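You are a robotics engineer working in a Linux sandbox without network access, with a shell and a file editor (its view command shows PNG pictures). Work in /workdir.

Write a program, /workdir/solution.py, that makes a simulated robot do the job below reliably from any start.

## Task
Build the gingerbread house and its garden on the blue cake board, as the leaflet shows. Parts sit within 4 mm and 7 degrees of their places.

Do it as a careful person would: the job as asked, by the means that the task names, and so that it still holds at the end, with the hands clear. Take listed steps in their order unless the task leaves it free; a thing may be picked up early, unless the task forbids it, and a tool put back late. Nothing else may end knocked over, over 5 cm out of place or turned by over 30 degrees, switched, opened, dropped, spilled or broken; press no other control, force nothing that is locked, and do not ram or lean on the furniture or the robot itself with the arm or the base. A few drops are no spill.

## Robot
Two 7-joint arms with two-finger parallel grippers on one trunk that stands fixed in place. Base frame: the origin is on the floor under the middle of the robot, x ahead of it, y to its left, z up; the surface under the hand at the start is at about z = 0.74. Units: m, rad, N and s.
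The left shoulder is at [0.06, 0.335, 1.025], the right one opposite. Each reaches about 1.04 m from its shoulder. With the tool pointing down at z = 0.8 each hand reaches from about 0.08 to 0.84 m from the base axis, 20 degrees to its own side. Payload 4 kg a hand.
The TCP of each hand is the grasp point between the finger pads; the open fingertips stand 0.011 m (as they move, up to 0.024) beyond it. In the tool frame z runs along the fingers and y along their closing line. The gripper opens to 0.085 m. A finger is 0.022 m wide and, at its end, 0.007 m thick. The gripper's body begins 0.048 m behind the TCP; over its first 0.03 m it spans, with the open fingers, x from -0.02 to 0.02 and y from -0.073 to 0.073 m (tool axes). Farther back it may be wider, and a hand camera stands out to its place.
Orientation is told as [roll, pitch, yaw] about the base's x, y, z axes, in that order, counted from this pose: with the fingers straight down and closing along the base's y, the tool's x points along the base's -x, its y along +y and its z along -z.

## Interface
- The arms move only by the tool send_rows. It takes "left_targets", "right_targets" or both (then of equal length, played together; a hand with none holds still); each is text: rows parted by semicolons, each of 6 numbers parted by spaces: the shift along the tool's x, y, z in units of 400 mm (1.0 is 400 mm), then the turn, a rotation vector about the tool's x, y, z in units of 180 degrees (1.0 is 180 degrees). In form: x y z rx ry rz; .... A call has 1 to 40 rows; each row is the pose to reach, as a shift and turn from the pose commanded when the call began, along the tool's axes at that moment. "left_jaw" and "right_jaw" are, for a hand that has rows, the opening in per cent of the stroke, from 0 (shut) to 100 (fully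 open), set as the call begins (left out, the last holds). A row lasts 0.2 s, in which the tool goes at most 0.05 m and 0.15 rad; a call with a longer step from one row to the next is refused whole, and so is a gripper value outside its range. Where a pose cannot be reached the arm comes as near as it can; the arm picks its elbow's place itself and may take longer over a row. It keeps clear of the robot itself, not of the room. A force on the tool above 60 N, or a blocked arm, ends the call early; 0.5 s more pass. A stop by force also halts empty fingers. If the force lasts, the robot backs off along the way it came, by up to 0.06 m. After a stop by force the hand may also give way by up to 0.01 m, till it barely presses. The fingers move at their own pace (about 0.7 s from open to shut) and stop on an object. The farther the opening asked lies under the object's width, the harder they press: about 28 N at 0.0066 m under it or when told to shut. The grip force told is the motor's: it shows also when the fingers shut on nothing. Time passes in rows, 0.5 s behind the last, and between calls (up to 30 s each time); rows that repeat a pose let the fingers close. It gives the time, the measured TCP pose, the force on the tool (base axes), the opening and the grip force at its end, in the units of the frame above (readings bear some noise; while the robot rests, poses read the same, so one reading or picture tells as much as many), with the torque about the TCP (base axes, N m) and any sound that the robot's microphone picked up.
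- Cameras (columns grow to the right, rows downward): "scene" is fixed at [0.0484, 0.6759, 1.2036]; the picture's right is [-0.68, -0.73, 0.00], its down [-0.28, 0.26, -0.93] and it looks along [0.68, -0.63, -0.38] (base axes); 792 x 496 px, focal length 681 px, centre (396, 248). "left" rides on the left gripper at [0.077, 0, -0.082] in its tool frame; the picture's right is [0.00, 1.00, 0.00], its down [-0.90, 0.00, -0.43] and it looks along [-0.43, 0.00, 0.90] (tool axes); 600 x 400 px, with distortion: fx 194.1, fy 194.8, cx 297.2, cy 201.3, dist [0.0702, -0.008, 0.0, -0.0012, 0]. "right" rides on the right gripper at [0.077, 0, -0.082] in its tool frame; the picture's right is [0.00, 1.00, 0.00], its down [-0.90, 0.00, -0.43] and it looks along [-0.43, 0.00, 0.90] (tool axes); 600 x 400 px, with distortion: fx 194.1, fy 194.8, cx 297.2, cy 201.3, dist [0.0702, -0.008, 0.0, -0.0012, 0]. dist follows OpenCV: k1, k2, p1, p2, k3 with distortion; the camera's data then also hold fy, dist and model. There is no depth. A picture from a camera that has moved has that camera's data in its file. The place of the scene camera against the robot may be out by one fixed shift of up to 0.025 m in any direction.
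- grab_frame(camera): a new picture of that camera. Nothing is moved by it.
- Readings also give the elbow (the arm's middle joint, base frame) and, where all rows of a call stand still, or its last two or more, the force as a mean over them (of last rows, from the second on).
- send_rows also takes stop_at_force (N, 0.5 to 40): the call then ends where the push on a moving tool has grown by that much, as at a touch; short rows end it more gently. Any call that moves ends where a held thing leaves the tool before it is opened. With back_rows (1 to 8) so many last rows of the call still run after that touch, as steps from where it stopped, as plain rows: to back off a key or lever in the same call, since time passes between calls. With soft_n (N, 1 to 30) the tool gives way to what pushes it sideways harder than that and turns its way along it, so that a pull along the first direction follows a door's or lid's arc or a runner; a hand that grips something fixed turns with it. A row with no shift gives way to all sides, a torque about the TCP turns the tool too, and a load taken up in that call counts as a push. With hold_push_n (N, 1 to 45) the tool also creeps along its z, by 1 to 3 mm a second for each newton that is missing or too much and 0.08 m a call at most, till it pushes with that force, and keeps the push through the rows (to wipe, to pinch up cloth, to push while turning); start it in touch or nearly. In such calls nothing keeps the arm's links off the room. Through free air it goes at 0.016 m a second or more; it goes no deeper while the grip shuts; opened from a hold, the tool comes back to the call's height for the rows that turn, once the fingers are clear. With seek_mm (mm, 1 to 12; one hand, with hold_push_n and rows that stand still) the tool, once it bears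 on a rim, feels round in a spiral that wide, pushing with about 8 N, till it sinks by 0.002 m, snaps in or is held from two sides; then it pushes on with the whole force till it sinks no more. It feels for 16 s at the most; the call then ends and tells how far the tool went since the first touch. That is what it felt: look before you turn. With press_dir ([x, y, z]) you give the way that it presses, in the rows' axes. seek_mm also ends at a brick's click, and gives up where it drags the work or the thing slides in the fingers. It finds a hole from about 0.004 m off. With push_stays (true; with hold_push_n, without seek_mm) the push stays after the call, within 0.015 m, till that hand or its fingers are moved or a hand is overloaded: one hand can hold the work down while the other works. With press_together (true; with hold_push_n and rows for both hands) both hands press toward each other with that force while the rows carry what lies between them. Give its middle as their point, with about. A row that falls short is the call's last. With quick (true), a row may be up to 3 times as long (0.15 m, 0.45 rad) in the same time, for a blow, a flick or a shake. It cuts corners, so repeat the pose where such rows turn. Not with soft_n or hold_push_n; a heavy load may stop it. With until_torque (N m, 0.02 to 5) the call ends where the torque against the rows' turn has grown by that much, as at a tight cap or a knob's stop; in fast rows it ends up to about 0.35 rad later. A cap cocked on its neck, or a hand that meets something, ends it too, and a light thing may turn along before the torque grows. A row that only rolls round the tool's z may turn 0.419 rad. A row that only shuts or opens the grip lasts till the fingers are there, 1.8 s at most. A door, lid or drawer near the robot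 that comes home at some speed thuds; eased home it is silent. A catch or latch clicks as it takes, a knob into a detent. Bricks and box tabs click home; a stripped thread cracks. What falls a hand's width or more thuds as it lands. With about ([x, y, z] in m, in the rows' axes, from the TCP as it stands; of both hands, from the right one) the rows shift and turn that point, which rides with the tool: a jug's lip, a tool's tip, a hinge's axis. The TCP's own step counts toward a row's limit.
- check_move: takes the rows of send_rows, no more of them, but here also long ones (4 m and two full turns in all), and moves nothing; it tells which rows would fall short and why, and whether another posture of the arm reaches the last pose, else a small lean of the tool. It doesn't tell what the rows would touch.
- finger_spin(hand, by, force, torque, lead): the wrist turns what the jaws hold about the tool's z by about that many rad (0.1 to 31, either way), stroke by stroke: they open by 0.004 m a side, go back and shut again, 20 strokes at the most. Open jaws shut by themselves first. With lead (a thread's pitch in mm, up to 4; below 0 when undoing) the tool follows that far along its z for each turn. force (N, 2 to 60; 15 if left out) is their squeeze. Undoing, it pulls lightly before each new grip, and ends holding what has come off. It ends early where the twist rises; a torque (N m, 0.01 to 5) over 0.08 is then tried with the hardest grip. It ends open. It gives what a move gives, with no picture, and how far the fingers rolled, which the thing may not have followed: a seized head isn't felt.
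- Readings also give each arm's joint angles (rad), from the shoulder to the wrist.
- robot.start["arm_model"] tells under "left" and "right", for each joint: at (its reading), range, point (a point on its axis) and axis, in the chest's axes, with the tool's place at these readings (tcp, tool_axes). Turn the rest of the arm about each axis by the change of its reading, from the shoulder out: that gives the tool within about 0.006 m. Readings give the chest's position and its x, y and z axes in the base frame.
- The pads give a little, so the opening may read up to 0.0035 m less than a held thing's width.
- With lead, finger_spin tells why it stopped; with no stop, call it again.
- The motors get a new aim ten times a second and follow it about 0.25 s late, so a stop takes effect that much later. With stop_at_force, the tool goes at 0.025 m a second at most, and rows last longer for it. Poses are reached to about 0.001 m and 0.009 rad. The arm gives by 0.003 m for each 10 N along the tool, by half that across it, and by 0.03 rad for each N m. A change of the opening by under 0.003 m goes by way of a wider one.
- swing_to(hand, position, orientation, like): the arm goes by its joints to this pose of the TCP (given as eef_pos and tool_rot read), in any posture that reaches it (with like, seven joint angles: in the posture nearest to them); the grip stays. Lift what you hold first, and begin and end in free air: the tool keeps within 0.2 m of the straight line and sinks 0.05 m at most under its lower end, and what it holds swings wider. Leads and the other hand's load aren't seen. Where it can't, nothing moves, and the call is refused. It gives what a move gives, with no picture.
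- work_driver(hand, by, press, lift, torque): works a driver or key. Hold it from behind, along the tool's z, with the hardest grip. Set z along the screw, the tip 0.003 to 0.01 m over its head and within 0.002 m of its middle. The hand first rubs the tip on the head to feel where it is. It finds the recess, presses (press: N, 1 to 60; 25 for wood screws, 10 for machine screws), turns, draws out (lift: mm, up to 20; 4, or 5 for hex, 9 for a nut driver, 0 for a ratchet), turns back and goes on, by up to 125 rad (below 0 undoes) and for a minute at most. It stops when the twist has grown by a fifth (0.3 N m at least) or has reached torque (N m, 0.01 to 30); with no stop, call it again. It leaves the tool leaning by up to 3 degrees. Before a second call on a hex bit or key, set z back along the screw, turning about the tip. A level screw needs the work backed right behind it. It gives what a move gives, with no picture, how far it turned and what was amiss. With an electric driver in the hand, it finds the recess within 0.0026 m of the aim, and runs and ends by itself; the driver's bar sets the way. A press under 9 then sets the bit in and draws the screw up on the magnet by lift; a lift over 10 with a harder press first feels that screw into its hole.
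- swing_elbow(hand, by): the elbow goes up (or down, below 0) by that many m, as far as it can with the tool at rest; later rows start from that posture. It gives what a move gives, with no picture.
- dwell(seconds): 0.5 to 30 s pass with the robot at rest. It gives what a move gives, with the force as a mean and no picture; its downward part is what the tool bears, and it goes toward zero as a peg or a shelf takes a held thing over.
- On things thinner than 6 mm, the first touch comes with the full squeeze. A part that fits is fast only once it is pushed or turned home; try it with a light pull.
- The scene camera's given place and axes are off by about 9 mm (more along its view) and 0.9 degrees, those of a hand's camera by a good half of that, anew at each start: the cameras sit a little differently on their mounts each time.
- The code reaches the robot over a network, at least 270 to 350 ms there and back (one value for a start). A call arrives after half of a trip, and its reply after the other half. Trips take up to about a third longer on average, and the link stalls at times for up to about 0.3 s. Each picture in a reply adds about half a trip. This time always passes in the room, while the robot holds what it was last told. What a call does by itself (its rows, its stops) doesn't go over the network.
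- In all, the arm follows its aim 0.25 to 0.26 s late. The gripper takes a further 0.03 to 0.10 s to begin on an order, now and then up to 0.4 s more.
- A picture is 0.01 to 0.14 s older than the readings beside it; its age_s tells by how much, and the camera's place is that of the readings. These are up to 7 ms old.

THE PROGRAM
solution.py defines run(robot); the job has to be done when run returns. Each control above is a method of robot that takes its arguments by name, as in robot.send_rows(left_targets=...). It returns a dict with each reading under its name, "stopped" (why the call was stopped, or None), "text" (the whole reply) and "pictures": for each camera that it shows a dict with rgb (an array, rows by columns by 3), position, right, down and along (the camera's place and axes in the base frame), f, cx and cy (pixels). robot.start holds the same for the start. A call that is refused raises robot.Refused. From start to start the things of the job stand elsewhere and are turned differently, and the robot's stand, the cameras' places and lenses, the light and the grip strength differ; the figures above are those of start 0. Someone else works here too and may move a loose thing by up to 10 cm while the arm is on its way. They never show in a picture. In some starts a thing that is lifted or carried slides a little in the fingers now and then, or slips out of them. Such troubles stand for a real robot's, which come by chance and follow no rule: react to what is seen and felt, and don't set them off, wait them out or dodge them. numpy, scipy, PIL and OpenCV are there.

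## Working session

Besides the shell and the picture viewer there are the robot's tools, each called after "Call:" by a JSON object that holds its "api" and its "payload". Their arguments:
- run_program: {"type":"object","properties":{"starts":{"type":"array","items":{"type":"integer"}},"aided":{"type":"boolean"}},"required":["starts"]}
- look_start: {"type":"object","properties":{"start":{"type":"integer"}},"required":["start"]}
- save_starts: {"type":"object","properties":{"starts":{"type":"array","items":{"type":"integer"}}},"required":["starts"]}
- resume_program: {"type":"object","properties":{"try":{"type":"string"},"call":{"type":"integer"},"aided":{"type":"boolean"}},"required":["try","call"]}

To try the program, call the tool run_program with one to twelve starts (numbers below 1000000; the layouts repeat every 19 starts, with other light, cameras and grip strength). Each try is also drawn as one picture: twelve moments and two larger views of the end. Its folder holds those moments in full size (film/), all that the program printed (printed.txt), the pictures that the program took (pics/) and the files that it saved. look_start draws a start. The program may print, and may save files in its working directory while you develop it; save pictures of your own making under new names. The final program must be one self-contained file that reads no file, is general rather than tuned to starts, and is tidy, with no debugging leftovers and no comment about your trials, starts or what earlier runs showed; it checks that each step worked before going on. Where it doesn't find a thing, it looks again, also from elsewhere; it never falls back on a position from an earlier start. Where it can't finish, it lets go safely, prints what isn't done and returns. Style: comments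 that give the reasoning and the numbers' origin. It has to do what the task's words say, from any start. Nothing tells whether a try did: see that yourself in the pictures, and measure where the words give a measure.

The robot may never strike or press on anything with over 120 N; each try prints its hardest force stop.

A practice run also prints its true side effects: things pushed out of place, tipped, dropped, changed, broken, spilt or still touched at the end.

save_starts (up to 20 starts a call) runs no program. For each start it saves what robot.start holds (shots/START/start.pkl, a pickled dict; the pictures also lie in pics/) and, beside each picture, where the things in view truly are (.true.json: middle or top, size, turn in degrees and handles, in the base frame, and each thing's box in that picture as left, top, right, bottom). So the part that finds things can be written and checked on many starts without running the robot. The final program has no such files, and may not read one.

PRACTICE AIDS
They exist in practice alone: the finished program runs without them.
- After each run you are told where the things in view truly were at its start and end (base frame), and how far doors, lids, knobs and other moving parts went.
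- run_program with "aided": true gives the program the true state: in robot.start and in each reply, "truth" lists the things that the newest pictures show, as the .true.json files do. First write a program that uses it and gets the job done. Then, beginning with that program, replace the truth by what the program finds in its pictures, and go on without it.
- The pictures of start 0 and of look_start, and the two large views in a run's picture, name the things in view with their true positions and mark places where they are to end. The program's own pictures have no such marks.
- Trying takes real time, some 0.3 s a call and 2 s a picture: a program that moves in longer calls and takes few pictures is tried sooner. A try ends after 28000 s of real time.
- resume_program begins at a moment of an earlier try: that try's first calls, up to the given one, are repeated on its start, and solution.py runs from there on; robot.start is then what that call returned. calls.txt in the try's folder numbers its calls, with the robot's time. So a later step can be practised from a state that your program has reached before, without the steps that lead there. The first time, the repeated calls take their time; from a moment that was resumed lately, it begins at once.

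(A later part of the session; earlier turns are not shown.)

```bash
cd /workdir && cat src/70_scene.py
```

```text
# --------------------------------------------------------------------------------------- scene

# Each hand's first look round, as the left one makes it: the TCP, the camera's bearing from it and the
# tool's lean away from the robot. All are above the leaflet's top and, together, show each spot twice.
SURVEY = [((450, 170, 1010), 270, 0), ((620, 330, 1020), 270, 0), ((470, 450, 1010), 280, 0), ((640, 420, 1020), 20, 0),
          ((490, 380, 1010), 90, 0), ((620, 170, 1030), 90, 25), ((500, -20, 1020), 90, 10)]
TABLE_ZONE = (280, -750), (1020, 750)
# All parts, in the order in which they are searched for: the chimney last, since its shape fits into the others.
KIT = [WALL, DOOR, WINDOW, ROOF, FORKED, POINTED, FENCE, GATE, LOLLIPOP,
       WALL, ROOF, FORKED, POINTED, FENCE, LOLLIPOP, CHIMNEY]


class Scene:
    """What stands on the table, and the ways to find it out."""

    def __init__(self, robot):
        self.arms = left, right = Arm(robot, 'left'), Arm(robot, 'right')
        left.other, right.other = right, left
        self.table, self.bodies, self.known = 740, [], False
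        self.board = self.first_place = None

    def things(self, *but):
        return [(body.shape, body.pose) for body in self.bodies if body.arm is None and body not in but]

    def parts(self):
        """The parts that no hand holds."""
        return [body for body in self.bodies if body.shape in PARTS and body.arm is None]

    def missing(self):
        shapes = [body.shape for body in self.bodies]
        return [shape for k, shape in enumerate(KIT) if KIT[:k].count(shape) >= shapes.count(shape)]

    def nearer_arm(self, point):
        """The arm that is to look at a point: one with a free hand, and of two the nearer."""
        return min(self.arms, key=lambda arm: (arm.held is not None, norm(arm.shoulder - point)))

    def reach(self, arm, goal):
        """Takes the tool to a pose by a free way; returns False if there is none."""
        for _ in range(3):
            legs = arm.route(goal, self.things(), self.table)
            if legs is None or arm.travel(legs):
                return legs is not None
            self.unwind()
        return False

    def go(self, arm, goal):
        """Takes the tool to a pose; the other arm makes room if it must and holds nothing."""
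        if not (self.reach(arm, goal) or self.park(arm.other) and self.reach(arm, goal)):
            raise Trouble(f'the {arm.name} arm has no free way')

    def home(self, arm):
        """A place on the arm's own side, high above everything."""
        return frame(-Z, X, (400, 600 * arm.side, 980))

    def park(self, arm):
        """Takes an empty hand home, after the other if that is in its way; returns whether it moved."""
        def homeward(arm):
            home = self.home(arm)
            legs = not arm.held and norm((arm.tool - home)[:3, 3]) > 20 and arm.route(home, self.things(), self.table)
            return legs and arm.travel(legs)

        went = homeward(arm)
        return bool(homeward(arm.other) and homeward(arm) if went is None else went)

    def make_room(self, arm, busy):
        """Sends the other hand away if it is in the way of the arm at these poses."""
        if not len(self.clear(arm.other, arm.other.tool[None], self.table, busy)):
            self.park(arm.other)

    def unwind(self):
        """Gets both arms back into the posture that all plans are made for."""
        for arm in self.arms:
            if arm.wound():
                with suppress(Trouble):
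                    self.park(arm.other)
                    self.park(arm)
                arm.swing(self.home(arm))

    def survey(self):
        views = []
        for arm in self.arms:
            if not arm.held:
                self.park(arm.other)
                for place, bearing, lean in SURVEY:
                    turned = spin(-lean, Y) @ spin(bearing * arm.side) @ frame(-Z, X)
                    if self.reach(arm, shift(np.multiply(place, (1, arm.side, 1))) @ turned):
                        arm.jaws(85)
                        views.append(arm.picture())
        return views

    def viewpoints(self, arm, target, near, far, floor, busy=None):
        """Tool poses that are free and have the target in the part of the picture that the fingers leave open.

        They keep clear of the other arm at the busy poses, if given. Those that are easy to get to come first.
        """
        count = 3000
        turns = frame(RANDOM.normal(0, .55, (count, 3)) * (1, 1, 0) - Z, RANDOM.normal(size=(count, 3)))
        rays = unit(RANDOM.uniform((-.8, -.55, 1), (.8, 0, 1), (count, 3))) * RANDOM.uniform(near, far, (count, 1))
        tools = shift(target - carried(turns @ arm.mount.pose, rays[:, None])[:, 0]) @ turns
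        _, _, bend, roll = arm.posture(tools)
        effort = arm.strain(tools) / 2 + abs(roll - arm.joints[6]) / 3 + ramp(bend, .8, .5) + 2 * RANDOM.random(count)
        effort[(tools[:, 2, 3] < floor + 25) | (bend < .45) | arm.crossed(tools, busy)] = np.inf
        return self.clear(arm, tools[np.argsort(effort)[:min(300, np.isfinite(effort).sum())]], floor, busy)

    def clear(self, arm, tools, floor, busy=None):
        """Those of the tool poses that have more than the margins, and from which neither arm traps the other."""
        tools = tools[~arm.crossed(tools, busy)]
        for every in (11, 2):
            tools = tools[np.all(arm.room(tools, self.things(), floor, every, busy) > MARGINS + (2, 4, 15), axis=1)]
        return tools

    def visit(self, arm, tools):
        """Takes a picture from the first of these poses that the arm gets to."""
        for tool in tools[:8]:
            if np.array_equal(tool, arm.tool) or self.reach(arm, tool):
                return arm.picture()
        raise Trouble(f'the {arm.name} hand finds no place to look from')

    def look_round(self, arm, target, near, views):
        """Looks at a point from as different a side and with as different a turn of the hand as can be.

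        Since it is not known where things are, the hand stays higher than a gable, or than a lost part on the roof.
        """
        self.park(arm.other)
        roofed = self.missing() and any(body.shape is ROOF and body.seat is not None for body in self.parts())
        floor = self.table + (150 if roofed else 110)
        tools = self.viewpoints(arm, target, near, 1.45 * near, floor)
        if len(tools) < 5:
            tools = np.concatenate([tools, self.viewpoints(arm, target, 1.4 * near, 2.5 * near, floor)])
        new = [np.min([norm(eye[:3, 3] - view.camera[:3, 3]) / near + norm(eye[:3, :3] - view.camera[:3, :3]) / 2
                       for view in views if view.arm is arm] or [0]) for eye in tools @ arm.mount.pose]
        return self.visit(arm, tools[np.argsort(np.negative(new), kind='stable')])

    def look_at(self, arm, body, busy=None, stay=False):
        """Looks at a body from where a picture adds most to what is known of it; that may be where the hand is."""
        if busy is None:
            self.park(arm.other)
        near = 90 + .6 * body.shape.radius
        tools = self.viewpoints(arm, body.middle(), near, near + 90, self.table + 20, busy)[:25]
        if len(tools) < 10:
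            farther = self.viewpoints(arm, body.middle(), near + 60, near + 250, self.table + 20, busy)
            tools = np.concatenate([tools, farther[:15]])
        if stay:
            tools = np.concatenate([self.clear(arm, arm.tool[None], self.table, busy), tools])
        blurs = [foreseen(arm.view(tool), body, self.bodies) for tool in tools]
        return self.visit(arm, tools[np.argsort(blurs * np.linspace(1, 1.3, len(tools)))])

    def inspect(self, arm, body, sharp, views=(), busy=None):
        """Looks at a part till its pose is known to so many mm, three times at most; returns the views."""
        views, known = list(views), (body.pose, body.doubt)
        for count in range(3):
            views.append(self.look_at(arm, body, busy, stay=not any(view.arm is arm for view in views)))
            hint, (body.pose, body.doubt) = body.pose if count else None, known
            seen = measure(body, views, self.bodies, hint)
            if seen and blur_of(body.shape, body.doubt) < sharp * (1 + .4 * count):
                break
            if not seen:
                self.audit(views[-1:])
        if not seen:
            raise Trouble(f'the {body.shape.name} is not seen where it should be', body.middle())
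        return views

    def audit(self, views):
        """Makes sure that no part has left its place; 150 square pixels are about a tenth of a fence seen from near.

        A plate that has tipped leaves much of its colour in the same pixels, so in doubt its edges must fit too.
        """
        for body in self.parts():
            colours, area = credit(body, views, self.bodies)
            gone = colours < -.55 and area > 150
            if not gone and colours < .6 and area > 1300 and body.seat is not None:
                known = body.pose, body.doubt
                body.loosen(1.5, .03)
                gone = not measure(body, views, self.bodies) or body.shape.apart(body.pose, known[0]) > 6
                body.pose, body.doubt = known
            if gone:
                raise Trouble(f'the {body.shape.name} is no longer where it was', body.middle())

    def over(self, base, at, point, rim=0):
        """Whether a point is over the board or a rack at this pose."""
        local = carried(inv(at), point[None])[0] - base.shape.middle
        return np.all((abs(local) < np.ptp(base.shape.box, axis=0) / 2 + rim)[:2])

    def carry(self, base, before):
        """Takes along what stood on the board or a rack when that has moved."""
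        for body in self.parts():
            if self.over(base, before, body.middle()):
                body.pose = base.pose @ inv(before) @ body.pose

    def follow(self, base, views):
        """Fits the board or a rack anew, since a touch may shift it; returns False if it is not there."""
        before = base.pose
        base.loosen((3, 3, .4), (.001, .001, .02))
        shown, share = fit(views, [base], self.bodies)[0]
        if share < .45 or shown < 30:
            base.pose = before
        self.carry(base, before)
        return share >= .45 or shown < 30

    def calibrate(self, views):
        """Fits the board and both cameras' mounts together; the board may lie either way round."""
        mounts = [arm.mount for arm in self.arms]
        results = []
        for at in self.board.pose @ spin([0, 180]):
            for shape, reaches in ((BARE_BOARD, (24, 16, 12, 8, 5, 3)), (BOARD, (4, 3, 2, 2))):
                board = Body(shape, at, spreads((20, 20, 3), (.003, .003, .1)))
                for mount in mounts:
                    mount.pose, mount.doubt = MOUNT if shape is BARE_BOARD else mount.pose, spreads((6, 6, 9), .012)
                _, share = fit(views, [board], [], reaches, mounts)[0]
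                at = board.pose
            results.append((share, at, [mount.pose for mount in mounts]))
        share, self.board.pose, poses = max(results, key=lambda result: result[0])
        for mount, at in zip(mounts, poses):
            mount.pose = at
        for view in views:
            view.wobble.pose = np.eye(4)
        return share > .65

    def explore(self):
        """Finds the board, the cameras' true places, the leaflet, the racks and all parts."""
        self.bodies = []
        views = self.survey()
        self.board = search_base(BARE_BOARD, views, [], self.table)
        if not self.board:
            raise Trouble('the cake board is not to be seen')
        self.board.shape, centre = BOARD, self.board.pose[:3, 3]
        # Till it is found, the leaflet is taken to stand right behind the board.
        self.bodies = [leaflet(shift((carried(self.board.pose, BOARD.keys)[:, 0].max(), centre[1], self.table)), 400)]
        close = []
        for arm in self.arms[::-1]:
            for _ in range(4):
                close.append(self.look_round(arm, centre, 190, close))
        if not self.calibrate(close + nearest_views(views, centre, 4)):
            raise Trouble('the cake board does not look as it should')
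        self.first_place, self.table = self.board.pose[:3, 3], self.board.pose[2, 3] - 12.5
        views += close
        card = find_leaflet(nearest_views(views, centre + (220, 0, 100), 12), self.table)
        for arm in self.arms * 3:
            if not card:
                views.append(self.look_round(arm, centre + (220, 0, 100), 300, views))
                card = find_leaflet(nearest_views(views, centre + (220, 0, 100), 20), self.table)
        self.bodies = [self.board, card or self.bodies[0]]
        for rack, packed in PACKED.items():
            found = search_base(rack, views, self.bodies, self.table)
            if found:
                self.bodies += [found] + [Body(shape, found.pose @ at) for shape, at in packed]
        self.update(views)
        self.known = True

    def recount(self, point):
        """Brings all poses up to date and finds what is missing, looking ever farther from the point."""
        spots = [point] + [body.middle() for body in self.bodies if body.shape in BASES]
        views = []
        for spot in [point, None, *spots]:
            if spot is None:
                views += self.survey()
            else:
                arm = self.nearer_arm(spot + RANDOM.normal(0, 100, 3) * bool(views))
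                for _ in range(3):
                    views.append(self.look_round(arm, spot * (1, 1, 0) + (self.table + 20) * Z, 210, views))
            views = views[-24:]
            if self.update(views, point if spot is None else spot):
                return
        if self.missing():
            raise Trouble(f'the {self.missing()[0].name} is not to be seen', point)

    def update(self, views, point=None):
        """Fits all that the pictures show, and searches them for the parts that they do not bear out.

        A loose part at the point must be borne out even if little of it can be seen. Returns whether
        that is so and no part is missing.
        """
        for base in [body for body in self.bodies if body.shape in BASES]:
            near = nearest_views(views, base.middle(), 5)
            if len(near) > 1 and not self.follow(base, near):
                before, found = base.pose, search_base(base.shape, views, [], self.table)
                if found and norm((found.pose - before)[:3, 3]) < 150:
                    base.pose = found.pose
                    self.carry(base, before)
        unsure = []
        suspects = [body for body in self.parts()
                    if point is not None and body.seat is None and norm(body.middle() - point) < 10]
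        for body in self.parts():
            near = nearest_views(views, body.middle(), 4)
            if body in suspects or credit(body, near, self.bodies)[1] > 150:
                body.loosen(*((2, .03) if body.seat is None else (1.2, .02)))
                if not measure(body, near, self.bodies):
                    unsure += [body] if credit(body, near, self.bodies)[0] > 0 else []
                    self.bodies.remove(body)
        # Near the point a part may lie on top of others; elsewhere it lies on the table or a rack.
        zones = [] if point is None else [(point[:2] - 200, point[:2] + 200, self.table + 145)]
        for low, high, top in zones + [(*TABLE_ZONE, self.table + 50)]:
            for shape in self.missing():
                body = search(shape, views, self.bodies, (*low, self.table + 4), (*high, top), self.table)
                self.bodies += [body] if body else []
        # Colours hardly tell a part that has fallen into its place from its neighbours there; its edges do.
        for shape, place in sum(STEPS, []):
            at = self.board.pose @ place
            taken = any(body.shape is shape and shape.apart(body.pose, at) <= 20 for body in self.parts())
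            if shape in self.missing() and not taken:
                body = Body(shape, at, spreads(3, .05))
                seen = measure(body, nearest_views(views, body.middle(), 4), self.bodies)
                self.bodies += [body] if seen and shape.apart(body.pose, at) < 12 else []
        for body in unsure:     # too unclear to fit, but its colours are there, and it is nowhere else
            self.bodies += [body] if body.shape in self.missing() else []
        return not self.missing() and not any(body in unsure and body in self.bodies for body in suspects)
```

```bash
cd /workdir && cat src/80_job.py
```

```text
# ----------------------------------------------------------------------------------------- job

HANDOVER = 3    # the cost of a handover, in the units of the grasps' costs
AIMLESS = 30    # and that of taking a part with no plan for the rest


class Job(Scene):
    """Takes the parts to their places."""

    def __init__(self, robot):
        super().__init__(robot)
        self.fewest, self.failures = np.inf, 0      # the fewest open places so far, and the troubles since
        self.attempts = 0                           # to pass a part on since it was gripped
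        self.draws = []                             # how far left of its middle the board was gripped to draw it
        self.hemmed = None                          # the part for whose sake its neighbours are being taken away

    def misfit(self, body, place):
        """How far a part is from a place on the board; 1 is the task's limit of 4 mm or 7 degrees.

        A lollipop either stands upright in its ring or leans on it by a little over 7 degrees. Its
        ball, which is then 6 mm aside, tells which far better than its thin stick does.
        """
        errors = inv(self.board.pose @ place @ body.shape.alike) @ body.place()
        points = np.array([NONE, body.shape.middle])
        if body.shape is LOLLIPOP:
            foot, ball = norm(carried(errors[0], LOLLIPOP.keys) - LOLLIPOP.keys, axis=1)
            return max(foot / 10, ball / 4)
        angles = np.degrees(norm(twist(errors)[:, 3:], axis=1))
        return np.maximum(norm(carried(errors, points) - points, axis=-1).max(1) / 4, angles / 7).min()

    def open_places(self):
        """For each step its places that have no part yet, the farthest first. An accepted part has all the limit."""
        for body in self.parts():
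            body.seat = next((place for step in STEPS for shape, place in step if shape is body.shape
                              and self.misfit(body, place) < (1.1 if body.seat is place else .9)), None)
        seats = [body.seat for body in self.parts()]
        return [sorted([(shape, place) for shape, place in step if not any(seat is place for seat in seats)],
                       key=lambda pair: -(self.board.pose @ pair[1])[0, 3]) for step in STEPS]

    def recount(self, point):
        """Also looks closely at each part that is near its place but seems not to sit; far pictures may mislead."""
        super().recount(point)
        for (shape, place), body in itertools.product(sum(self.open_places(), []), self.parts()):
            if body.shape is shape and body.seat is None and self.misfit(body, place) < 2.5:
                body.loosen(2.5, .05)
                self.inspect(self.nearer_arm(body.middle()), body, .7)
                body.seat = place if self.misfit(body, place) < 1 else None

    def holder(self):
        return next((arm for arm in self.arms if arm.held), None)

    # Planning.

    def sites(self, shape, poses, but, wider=0):
        return {arm: Site(arm, shape, poses, self.things(but), self.table, grasps(shape), wider) for arm in self.arms}

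    def sources(self, body):
        """Where each arm can take a part. A standing plate may be leaned a little by the fingers, for more reach."""
        standing = body.shape not in (ROOF, CHIMNEY, LOLLIPOP) and body.pose[2, 2] > .99 and body.seat is None
        leans = np.array([0, -3, 3, -6, 6] if standing else [0])
        wider = 2 * body.shape.box[1, 2] * np.radians(abs(leans))
        return self.sites(body.shape, body.pose @ spin(leans, X), body, wider)

    def choose(self, shape, sources, targets):
        """The cost, number and arm of the best grasp: one that serves at the place too, else one for a handover."""
        grips, widths, own = grasps(shape)

        def varied(size):
            return own + size * (1 + unit(grips[:, :3, 2] + grips[:, :3, 3] / 60) @ unit(RANDOM.normal(size=3)))

        costs = varied(min(self.failures, 3) / 2)       # what has failed is tried otherwise
        plans = [(*cheapest(costs, [source, targets[arm]]), arm) for arm, source in sources.items()]
        for size, (arm, source) in itertools.product((0, 1.5, 3, 3, 5), sources.items()):
            if min(plan[0] for plan in plans) > HANDOVER + 2 + size and np.isfinite(source.least).any():
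                cost, last = cheapest(varied(size), [targets[arm.other]])
                if cost < np.inf:
                    cost, first = cheapest(costs, [source, Meeting(shape, grips[last], widths[last])], 400)
                    plans.append((cost + HANDOVER + own[last] + targets[arm.other].cost(last), first, arm))
        if min(plan[0] for plan in plans) == np.inf:
            plans = [(*cheapest(costs + AIMLESS, [source]), arm) for arm, source in sources.items()]
        return min(plans, key=lambda plan: plan[0])

    def easiest(self, body, holds, things, floor):
        """The cost, number and site of the best of these grasps of a body, whatever is to follow."""
        sites = [Site(arm, body.shape, body.pose[None], things, floor, holds) for arm in self.arms]
        costs = holds[2] + RANDOM.uniform(0, min(self.failures, 3), len(holds[2]))
        return min([(*cheapest(costs, [site]), site) for site in sites], key=lambda plan: plan[0])

    def hemmer(self, body, holds):
        """The part that must go first so that a hand gets at this one, of the latest step that helps; or None."""
        near = [other for other in self.parts() if other is not body and norm(other.middle() - body.middle()) < 130]
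        near.sort(key=lambda other: -PARTS.index(other.shape) if other.seat is not None else -np.inf)
        return next((other for count, other in enumerate(near, 1)
                     if self.easiest(body, holds, self.things(body, *near[:count]), self.table)[0] < np.inf), None)

    def landing(self, arm, goals):
        """What it costs to put the held part at one of the poses as it lies in the hand, the best pose and its lift.

        Where the hand has no room otherwise, the part goes in 2 degrees aslant; all slots have that much play.
        """
        for poses in (goals, np.concatenate([goals @ spin(lean, X) for lean in (-2, 2)])):
            site = Site(arm, arm.held.shape, poses, self.things(), self.table, (inv(arm.held.pose)[None], [arm.width]))
            if site.cost(0) < np.inf:
                break
        return site.cost(0), poses[site.best[0][1]], site.lift

    def spots(self, count):
        """Random points on the table; it surely lies between the corners of the board and the racks."""
        corners = np.vstack([carried(body.pose, body.shape.keys) for body in self.bodies if body.shape in BASES])
        a, b = RANDOM.choice(corners, (2, count))
        return (a + (b - a) * RANDOM.uniform(.1, .9, (count, 1))) * (1, 1, 0) + self.table * Z

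    def stations(self, giver, grip, width):
        """Yields poses of the giver's tool at which the other hand can take over: low, and not above the board."""
        count, body, taker = 20000, giver.held, giver.other
        second = body.pose @ grip
        places = self.spots(count) + np.outer(RANDOM.uniform(70, 260, count), Z)
        turns = frame(RANDOM.normal(0, .35, (count, 3)) - Z, RANDOM.normal(size=(count, 3)), places)
        tools = turns @ inv(frame(Z + second[:3, 2], second[:3, 2], carried(body.pose, body.shape.middle[None])[0]))
        cost = sum(np.maximum(arm.strain(at), arm.strain(backed(at, 1.5)))
                   for arm, at in ((giver, tools), (taker, tools @ second)))
        above_board = ramp(norm((places - self.board.pose[:3, 3])[:, :2], axis=1), 200, 100)
        cost += (places[:, 2] - self.table) / 150 + above_board
        for tool in tools[np.argsort(cost)[:min(600, np.isfinite(cost).sum())]]:
            seconds = backed(tool @ second, [0, 1])
            rooms = giver.room(backed(tool, [0, 1]), self.things(), self.table, 2, seconds).min(0)
            least = min(rooms[0], gap(gripper(opening(width)), seconds, self.things(), self.table, 2).min())
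            if least > 14 and rooms[2] > 40 and not giver.crossed(tool[None], seconds)[0]:
                yield tool

    # Handling.

    def expect_slide(self, arm):
        """The pads keep a part from moving across them, but it may have slid or turned between them."""
        pads = inv(arm.held.pose) @ shift((0, 0, fingertip(arm.width) - 8))
        arm.held.doubt = seen_from(pads, spreads((4, 1, 4), (.06, .12, .06)))

    def take(self, arm, body, grip, width, wider=0, lean=np.eye(4)):
        """Shuts the hand on a part, looking on the way whether it is still there."""
        before, views = body.place(), []
        arm.jaws(opening(width + wider))
        for share in (2.5, 1):
            tool = arm.within(backed(before @ lean @ grip, share))
            if share == 1 or arm.strain(tool) < np.inf and arm.room(tool[None], self.things(), self.table)[0, 0] > 12:
                self.go(arm, tool)
                views = [arm.picture()]
                self.audit(views)
        body.doubt = body.doubt + seen_from(shift(body.shape.middle), spreads(1, .01))
        seen = measure(body, views, self.bodies) or credit(body, views, self.bodies)[0] > .2
        if not seen or body.shape.apart(body.place(), before) > 4:
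            raise Trouble(f'the {body.shape.name} is not where the hand was to take it', body.middle())
        tool = body.place() @ lean @ grip
        arm.settle(backed(tool))
        try:
            if not arm.line(tool, 5, stop_at_force=7):
                arm.settle(tool)
            elif norm((arm.tool - tool)[:3, 3]) < 2.5:      # a fingertip is on the table
                arm.line(shift(1.5 * Z) @ arm.tool)
            else:
                raise Trouble(f'the hand met something on its way to the {body.shape.name}', body.middle())
            arm.jaws(0)
            if not -4 < arm.width - width < 2.5:
                raise Trouble(f'the fingers shut to {arm.width:.1f} mm on the {body.shape.name}, not {width:.1f}',
                              body.middle())
        except Trouble:
            arm.jaws(opening(width + wider))
            arm.line(backed(tool), 8)
            raise
        off = (inv(arm.tool) @ tool)[:3, 3] * (1, 0, 1)     # the fingers centre the part between them
        arm.held, body.arm, body.pose, body.seat = body, arm, shift(off) @ inv(grip), None
        self.expect_slide(arm)
        self.attempts = 0

    def let_go(self, arm, at_first=0):
        """Opens the hand, at first by only so many mm, and draws it back."""
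        body, arm.held, width = arm.held, None, arm.width
        if body.arm is arm:
            body.arm, body.pose = None, body.place()
        arm.jaws(width + at_first)
        arm.jaws(opening(width + 1))
        if arm.line(backed(arm.tool), 6):
            raise Trouble(f'the {arm.name} hand met something as it left the {body.shape.name}', body.middle())

    def seize(self, body, site, k):
        """Takes a body by grasp k of a site."""
        twin = site.best[k][1]
        self.make_room(site.arm, shift(np.outer((0, 1), site.lift)) @ site.tools[twin, k])
        self.take(site.arm, body, site.grips[k], site.widths[k], site.wider[twin], inv(body.pose) @ site.poses[twin])

    def pick(self, bodies, goals, depth=0):
        """Takes up the one of these like parts that is easiest to bring to one of the goals.

        A fallen part is taken in any way that holds it, and one that is hemmed in is first freed of a neighbour.
        """
        shape, plans = bodies[0].shape, []
        for body in bodies:
            if blur_of(shape, body.doubt) > 1.2:
                body.loosen(3, .06)
                self.inspect(self.nearer_arm(body.middle()), body, .8)
            sources = self.sources(body)
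            cost, k, arm = self.choose(shape, sources, self.sites(shape, goals, body))
            plans.append((cost, k, sources[arm], body))
            if cost < 2:
                break
        cost, k, site, body = min(plans, key=lambda plan: plan[0])
        neighbour = self.blocker(shape, body.pose, [body], unit(site.lift))
        if not neighbour and (cost > AIMLESS + 6 or cost > 8 and self.failures > 3):
            holds = rough_grasps(shape, body.pose, self.arms)
            rough = self.easiest(body, holds, self.things(body), self.table)
            if rough[0] < cost - AIMLESS or rough[0] < np.inf and self.failures > 3 and RANDOM.random() < .5:
                cost, k, site = rough
            neighbour = cost == np.inf and self.hemmer(body, holds)
        if neighbour and depth < 3:
            self.hemmed = self.hemmed or body
            return self.pick([neighbour], self.board.pose @ self.aside(neighbour) @ neighbour.shape.alike, depth + 1)
        if cost == np.inf:
            raise Trouble(f'no hand can take the {shape.name} where it lies', body.middle())
        self.seize(body, site, k)
        if site.arm.line(shift(site.lift) @ site.arm.tool, 6):
            raise Trouble(f'the {shape.name} does not come free')

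    def hand_over(self, giver, grip, width):
        body, taker = giver.held, giver.other
        self.park(taker)
        if not any(self.reach(giver, tool) for tool in itertools.islice(self.stations(giver, grip, width), 5)):
            raise Trouble(f'there is no room to hand the {body.shape.name} over')
        self.expect_slide(giver)
        self.inspect(taker, body, .7, [giver.picture()])
        tool = body.place() @ grip
        room = Meeting(body.shape, inv(body.pose), giver.width).room(grip, width)
        if room > 1 and taker.strain(backed(tool, [0, 1])).max() < np.inf:
            self.take(taker, body, grip, width)
            self.let_go(giver)

    def put(self, arm, place, exact):
        """Holds the part over its place, measures it against the board, lowers it by touch and lets go if it sits."""
        body, eye = arm.held, arm.other

        def stops(goals):
            cost, goal, lift = self.landing(arm, goals)
            if cost == np.inf:
                raise Trouble(f'the {body.shape.name} cannot be set down as it lies in the hand')
            tool = goal @ inv(body.pose)
            return np.array([shift(lift) @ tool, tool, backed(tool)])

        busy = stops(self.board.pose @ place @ body.shape.alike)
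        self.make_room(arm, busy)
        self.go(arm, busy[0])
        self.expect_slide(arm)
        if exact or self.attempts < 6:
            views = self.inspect(eye, body, .65, [arm.picture()], busy)
            self.audit(views)
            if not self.follow(self.board, views):
                raise Trouble('the cake board is not where it was', self.board.middle())
            # Fitted together, part and board share what is left of the cameras' errors.
            self.expect_slide(arm)
            self.board.loosen((3, 3, .4), (.001, .001, .02))
            fit(views, [self.board, body], self.bodies, (2, 2, 2))
        goals = self.board.pose @ place @ body.shape.alike
        turns = norm(twist(inv(goals) @ body.place())[:, 3:], axis=1)
        if turns.min() > .3:
            raise Trouble(f'the {body.shape.name} has turned so far in the fingers that the hand must come anew')
        busy = above, tool, _ = stops(goals[turns < turns.min() + .15])
        if np.any(eye.room(eye.tool[None], [], self.table, 1, busy) < MARGINS / 2):
            self.park(eye)
        arm.settle(above)
        self.lower(arm, tool, 1.5 if exact else 40)
        try:
            if exact:
                self.confirm(arm, place, busy)
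        except Trouble:
            arm.line(above, 4)
            raise
        if exact and body.shape is LOLLIPOP:
            # A push of 3 mm at the ball tips it. So the stick is first freed of the board, and the
            # fingers open just enough to let it drop between them.
            arm.line(shift(1.5 * Z) @ arm.aim)
            self.let_go(arm, 3.3)
        else:
            self.let_go(arm)
        body.loosen(1.2, .03)
        views = [eye.picture(), arm.picture()]
        self.follow(self.board, views)
        self.audit(views)
        seen = measure(body, views, self.bodies) and blur_of(body.shape, body.doubt) <= 1.5
        if not seen or exact and self.misfit(body, place) > .6:
            body.loosen(1.5, .04)
            self.inspect(arm, body, .7, views)
        if exact and self.misfit(body, place) > .9:
            raise Trouble(f'the {body.shape.name} does not sit', body.middle())

    def confirm(self, arm, place, busy):
        """Makes sure that the part in the hand has gone home, and has not just turned in the fingers."""
        body, eye = arm.held, arm.other
        self.expect_slide(arm)
        known, views = (body.pose, body.doubt), [eye.picture(), arm.picture()]
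        self.follow(self.board, views)
        seen = measure(body, views, self.bodies) and blur_of(body.shape, body.doubt) <= 2
        if not seen or self.misfit(body, place) > .75:
            body.pose, body.doubt = known
            self.inspect(eye, body, 1.4, views, busy)
        if self.misfit(body, place) > .75 or blur_of(body.shape, body.doubt) > 2.5 + self.failures:
            raise Trouble(f'the {body.shape.name} did not go home', body.middle())

    def lower(self, arm, tool, beyond):
        """Lowers the held part to where the tool is at this pose, or so many mm beyond, till it touches.

        The last 3 mm go so slowly that the arm's lag adds only 4 N.
        """
        entry = headroom(arm.held.shape, tool @ arm.held.pose, self.things(), self.table, 2.5)
        for height, step, force in ((entry, 4, 7), (3, 2.5, 7), (-beyond, 1, 4)):
            if height <= entry and arm.line(shift(height * Z) @ tool, step, stop_at_force=force):
                return

    def bring(self, bodies, place, exact=True):
        """The next move in bringing one of these like parts to a place: picking up, handing over or putting down."""
        shape, arm = bodies[0].shape, self.holder()
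        goals = self.board.pose @ place @ shape.alike
        if not arm:
            return self.pick(bodies, goals)
        direct = self.landing(arm, goals)[0] + 2 * self.attempts
        self.attempts += 1
        if direct > 2 * HANDOVER + 1 and self.attempts < 5:
            meeting = Meeting(shape, inv(arm.held.pose), arm.width)
            cost, k, _ = self.choose(shape, {arm.other: meeting}, self.sites(shape, goals, arm.held))
            if cost + HANDOVER < min(direct, AIMLESS):
                return self.hand_over(arm, meeting.grips[k], meeting.widths[k])
        if direct > AIMLESS / 2 and exact:      # it is put down, to be taken up in another way
            place, exact = self.aside(arm.held), False
        self.put(arm, place, exact)

    def aside(self, body):
        """A free place beside the board where a part can rest, if it is held then as it lies in the hand.

        One that lies askew in the hand may also be set down on its lowest corner, to sink flat from there.
        """
        shape, count = body.shape, 400
        tilts = {ROOF: [90], LOLLIPOP: [79]}.get(shape, [0, 0, 90])
        rests = spin(RANDOM.choice(tilts, count), X)
        askew = (np.arange(count) % 4 == 0) & bool(body.arm)
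        rests[askew] = pose(body.place()[:3, :3])
        poses = spin(RANDOM.uniform(0, 360, count)) @ rests
        poses = shift(self.spots(count) + np.outer(3 * askew - carried(poses, shape.skin)[..., 2].min(1), Z)) @ poses
        rooms = gap(shape, poses, self.things(body), every=3)
        for tray in self.bodies:
            if shape is ROOF and tray.shape is TRAY:    # too big for most gaps, it can lie across the two strips there
                across = np.linspace((5, 204.5, 13.5), (175, 204.5, 13.5), count // 20)
                poses[1::20] = tray.pose @ shift(across) @ spin(90, X)
                rooms[1::20] = gap(shape, poses[1::20], self.things(body, tray), every=3)
        free = np.flatnonzero(rooms >= 15)
        if not len(free):
            raise Trouble(f'there is no room to put the {shape.name} aside')
        hands = frame(-Z, X, poses[free, :3, 3] + 30 * Z)
        free = free[np.argsort(gap(gripper(40), hands, self.things(body), every=9) < 15, kind='stable')][:30]
        costs = [self.landing(body.arm, at @ shape.alike)[0] if body.arm else 0 for at in poses[free]]
        return inv(self.board.pose) @ poses[free[np.argmin(costs + np.where(askew, 8, -2 * poses[:, 2, 2])[free])]]

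    def blocker(self, shape, at, but, way=Z):
        """The part that must go first so that a shape can sink to this pose or rise from it; None if there is none."""
        for body in sorted(self.parts(), key=lambda body: -body.middle()[2]):
            loose = body.seat is None
            there = body.pose if loose else self.board.pose @ body.seat
            least = 0 if loose else -2.5    # seated parts are meant to touch
            if body not in but and gap(shape, leaving(at, way)[::2], [(body.shape, there)]).min() < least:
                return self.blocker(body.shape, there, [*but, body]) or body
        return None

    def draw_board(self, places):
        """Draws the board nearer by a lollipop's ring if it is so far that a hand would have to lean into the house.

        That begins with places 770 mm ahead. It comes at most 40 mm nearer than it stood at first, to stay within 5 cm.
        """
        board, before = self.board, self.board.pose
        if max((before @ place)[0, 3] for _, place in places) < 770 or len(self.draws) > 3:
            return False
        others = [(body.shape, body.pose) for body in self.bodies if not self.over(board, before, body.middle())]
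        steps = np.arange(0, self.first_place[0] - before[0, 3] - 41, -5)
        gaps = gap(BOARD, shift(np.outer(steps, X)) @ before, others)
        way = 5 * np.cumprod(gaps[1:] > np.minimum(gaps[:1] - 1, 5)).sum()
        if way < 15:
            return False
        # The pads' lowest corner stays 2 mm above the board. Drawn by a ring far beside its middle
        # the board turns, so it then comes half the way by each ring.
        rings = [place for shape, place in sum(STEPS, []) if shape is LOLLIPOP]
        rings, yaws, leans = zip(*itertools.product(rings, range(0, 360, 15), range(-30, 31, 10)))
        heights = 2 + 11 * abs(np.sin(np.radians(leans)))
        tips = shift(np.outer(heights, Z)) @ rings @ spin(yaws) @ spin(leans, Y) @ frame(-Z, X)
        sides = (before @ tips - before)[:, 1, 3]
        holds = tips @ shift(-fingertip(15) * Z), np.full(len(tips), 15), abs(sides + sum(self.draws)) / 40
        cost, k, site = self.easiest(board, holds, self.things(board), before[2, 3])
        self.draws.append(sides[k])
        way = way if abs(sides[k]) < 50 else min(way, 25)
        if cost < np.inf:
            self.seize(board, site, k)
            try:
                site.arm.line(shift(-way * X) @ site.arm.aim, 3, stop_at_force=20)
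            finally:
                self.let_go(site.arm)
                self.carry(board, before)
            self.recount(board.middle())
        return True

    def advance(self):
        """Makes the next move; returns False when all parts sit."""
        places = sum(self.open_places(), [])
        if len(places) < self.fewest:
            self.fewest, self.failures = len(places), 0
        if not places:
            return False
        self.unwind()
        (shape, place), arm = places[0], self.holder()
        if not arm and self.draw_board(places):
            return True
        if self.hemmed in self.parts():
            body = arm.held if arm else self.hemmed
            self.bring([body], self.aside(body), exact=False)
            return True
        self.hemmed = None
        loose = [body for body in self.parts() if body.seat is None]
        strays = [body for body in loose if self.over(self.board, self.board.pose, body.middle(), 10)]
        likes = [arm.held] if arm else [body for body in strays if body.shape is shape][:1]
        likes = likes or [body for body in loose if body.shape is shape]
        if not likes:
            raise Trouble(f'no {shape.name} is in sight', self.board.middle())
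        obstacle = self.blocker(shape, self.board.pose @ place, likes)
        if not arm:
            obstacle = obstacle or next((body for body in strays if body.shape is not shape), None)
        if arm and (obstacle or arm.held.shape is not shape):
            self.bring(likes, self.aside(arm.held), exact=False)
        elif obstacle:
            self.bring([obstacle], self.aside(obstacle), exact=False)
        else:
            self.bring(likes, place)
        return True

    def recover(self, trouble):
        """Finds out how things stand after a trouble."""
        for arm in self.arms:
            if arm.held:
                body, arm.held = arm.held, None
                arm.jaws(0)     # so that the fingers have had time to shut, if they are empty
                if arm.width > 3:
                    arm.held = body
                else:
                    self.bodies.remove(body)
        self.unwind()
        if trouble.point is not None or self.missing():
            self.recount(self.board.middle() if trouble.point is None else trouble.point)

    def build(self):
        """Goes on till a last look shows all parts seated, or till too much has failed in a row."""
        trouble, checked = None, False
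        while self.failures < 14:
            try:
                if not self.known:
                    self.explore()
                elif trouble:
                    self.recover(trouble)
                trouble = None
                if self.advance():
                    checked = False
                    self.failures += .2     # so that moves which lead nowhere come to an end too
                elif checked:
                    return
                else:
                    self.recount(self.board.middle())
                    checked = True
            except Exception as error:      # a sum that fails must not leave a part in the hand either
                print(f'Trouble: {error}.')
                trouble = error if isinstance(error, Trouble) else Trouble(str(error))
                self.failures += 1

    def finish(self):
        """Puts down what is still held, takes both hands away and tells what is not done."""
        for arm in self.arms:
            for _ in range(3):
                with suppress(Trouble):
                    if arm.held:
                        self.put(arm, self.aside(arm.held), exact=False)
            with suppress(Trouble):
                if arm.held:    # with no way to a free place, it is set on whatever is below
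                    arm.line(shift((self.table - arm.tool[2, 3]) * Z) @ arm.tool, 3, stop_at_force=4)
                    self.let_go(arm)
        for arm in self.arms * 2:
            with suppress(Trouble):
                self.park(arm)
        names = [shape.name for step in (self.open_places() if self.known else STEPS) for shape, _ in step]
        print('Not in place: ' + ', '.join(names) + '.' if names else 'All parts sit in their places.')


def run(robot):
    job = Job(robot)
    job.build()
    job.finish()
```

```bash
cd /workdir && grep -n -E '^\[4(4[1-9]|[56][0-9]|7[0-3]) ' runs/018_start74/log.txt | cut -c1-260 | head -60
```

```text
430:[441 r1502 c198 s711]    . send_rows right 5  [ 754.9 -111.3  849.7] q [ 0.13  1.1   0.01  0.74 -0.45  1.2   1.79] F [-1.3, 0.9, 0.2] w 0.0852  
431:[443 r1504 c198 s714]    . send_rows right 7  [ 746.6 -351.3  831.2] q [ 0.21  1.07  0.35  0.85 -0.05  1.18  1.76] F [0.7, 0.2, -0.1] w 0.0852  
432:[444 r1506 c198 s714]   pic 70 right
433:[444 r1506 c199 s714] measure roof panel True [70] moved [ 0.2  1.4  0.3  0.2 -0.   0. ] blur 0.79 fit 332 0.92 credit 0.82 7992 (0.3s)
434:[444 r1506 c199 s714] choose roof panel 4.6 right (0.0s)
435:[444 r1506 c199 s714] TAKE right roof panel w16.0 at [10. 27. 10.] z [-0.61 -0.5  -0.61] y [ 0.7  0.  -0.7] lean 50 wider (np.float64(0.0),)  [ 826. -324.  762.]
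436:[445 r1508 c199 s716]    . send_rows right 1 {'right_jaw': 32.94} [ 747.2 -351.6  832. ] q [ 0.21  1.07  0.36  0.85 -0.04  1.18  1.75] F [0.0, 1.1, 0.2] w 0.0276  
437:[447 r1511 c199 s719]    . send_rows right 9  [ 739.6 -328.   837.8] q [ 0.47  0.94  0.62  1.32 -0.21  0.67  0.97] F [-0.5, 0.6, 0.1] w 0.0276  
438:[448 r1513 c199 s721]    . swing_elbow right 1 {'by': 0.02} [ 739.6 -327.9  837.7] q [0.32 0.89 0.3  1.31 0.2  0.67 0.68] F [-0.4, 0.0, -0.3] w 0.0276  
439:[450 r1515 c199 s723]    . send_rows right 4  [ 739.7 -314.4  843.4] q [0.47 0.87 0.48 1.47 0.12 0.44 0.3 ] F [0.8, -0.3, 0.0] w 0.0276  
440:[451 r1516 c199 s725]    . swing_elbow right 1 {'by': 0.01} [ 739.9 -314.2  843.6] q [0.36 0.84 0.29 1.46 0.43 0.47 0.05] F [0.2, -0.5, -0.3] w 0.0276  
441:[453 r1520 c199 s728]    . send_rows right 5  [ 737.9 -300.   846.3] q [ 0.59  0.87  0.59  1.64  0.28  0.18 -0.43] F [0.3, -0.3, 0.3] w 0.0276  
442:[454 r1523 c199 s731]    . swing_elbow right 1 {'by': 0.02} [ 737.8 -299.7  846.2] q [ 0.4   0.81  0.25  1.63  1.09  0.32 -1.11] F [0.2, 0.9, -0.5] w 0.0276  
443:[456 r1525 c199 s734]    . send_rows right 5  [ 734.7 -285.5  852.6] q [ 0.85  1.01  0.94  1.78  0.99 -0.13 -1.83] F [0.0, 0.0, 0.5] w 0.0276  
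444:[457 r1529 c199 s739]    . swing_elbow right 1 {'by': 0.07} [ 734.9 -285.8  852.6] q [ 0.68  0.89  0.62  1.77 -1.03 -0.15  0.33] F [0.1, -0.1, 0.0] w 0.0276  
445:[458 r1531 c199 s739]   pic 71 right
446:[459 r1534 c200 s742]    . swing_elbow right 1 {'by': 0.03} [ 735.  -285.5  852.5] q [ 0.48  0.82  0.29  1.77 -1.26 -0.36  0.69] F [-0.9, -1.0, 0.0] w 0.0276  
447:[461 r1536 c200 s745]    . send_rows right 2  [ 783.5 -304.4  813.6] q [ 0.4   0.96  0.27  1.61 -1.23 -0.34  0.68] F [0.2, 0.2, -0.5] w 0.0276  
448:[462 r1538 c200 s745]   pic 72 right
449:[462 r1540 c200 s745] measure roof panel True [72] moved [-0.   0.8 -0.1 -0.1  0.2 -0.1] blur 0.76 fit 294 0.96 credit 0.82 7759 (0.2s)
450:[463 r1541 c200 s747]    . send_rows right 1  [ 783.1 -305.5  812. ] q [ 0.38  0.96  0.26  1.61 -1.18 -0.34  0.65] F [0.5, 0.5, 0.5] w 0.0276  
451:[464 r1542 c200 s748]    . send_rows right 1  [ 782.8 -306.1  811.1] q [ 0.38  0.96  0.26  1.62 -1.18 -0.34  0.65] F [-0.5, -0.1, 0.2] w 0.0276  
452:[465 r1545 c200 s751]    . send_rows right 10 {'stop_at_force': 7} [ 814.2 -320.6  782.5] q [ 0.35  1.05  0.29  1.49 -1.21 -0.29  0.68] F [0.3, -0.2, 0.7] w 0.0276  
453:[466 r1546 c200 s752]    . send_rows right 1  [ 814.4 -320.5  782.9] q [ 0.34  1.05  0.27  1.5  -1.18 -0.3   0.65] F [-0.2, 0.1, 0.2] w 0.0276  
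454:[467 r1548 c200 s753]    . send_rows right 1  [ 814.4 -319.5  781.6] q [ 0.35  1.05  0.27  1.5  -1.18 -0.3   0.65] F [-0.2, -0.4, 0.0] w 0.0276  
455:[468 r1549 c200 s754]    . send_rows right 1  [ 815.5 -319.4  782.8] q [ 0.34  1.05  0.28  1.49 -1.19 -0.29  0.66] F [-0.2, -0.1, 0.1] w 0.0276  
456:[469 r1551 c200 s756]    . send_rows right 1 {'right_jaw': 0.0} [ 815.4 -319.2  782.9] q [ 0.34  1.05  0.27  1.49 -1.18 -0.29  0.66] F [0.2, 0.1, -0.1] w 0.0165  
457:[469 r1551 c200 s756] take got 16.5 (1.6s)
458:[470 r1553 c200 s758]    . send_rows right 6  [ 815.4 -318.5  813.6] q [ 0.39  1.    0.35  1.5  -1.33 -0.23  0.78] F [1.0, 0.4, -0.9] w 0.0165  
459:[471 r1558 c200 s761]    . send_rows right 12  [ 813.6 -318.3  978.6] q [ 0.18  0.72 -0.01  1.41 -2.01 -0.49  1.74] F [0.0, 0.4, -0.2] w 0.0165  
460:[471 r1558 c200 s761] PRINT Trouble: the right arm refused a move: it found no way there; nothing moved.
461:[472 r1559 c200 s762]    . send_rows right 1 {'right_jaw': 0.0} [ 813.6 -317.9  978.4] q [ 0.18  0.72 -0.01  1.41 -2.01 -0.49  1.74] F [0.0, -0.3, -1.8] w 0.0165  
462:[473 r1561 c200 s764]    . send_rows right 1  [ 814.4 -316.6  979.1] q [ 0.18  0.72 -0.01  1.41 -2.01 -0.49  1.74] F [-0.2, -0.5, -0.9] w 0.0165  
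463:[473 r1561 c200 s764] PRINT Trouble: the right arm refused a move: it found no way there; nothing moved.
```

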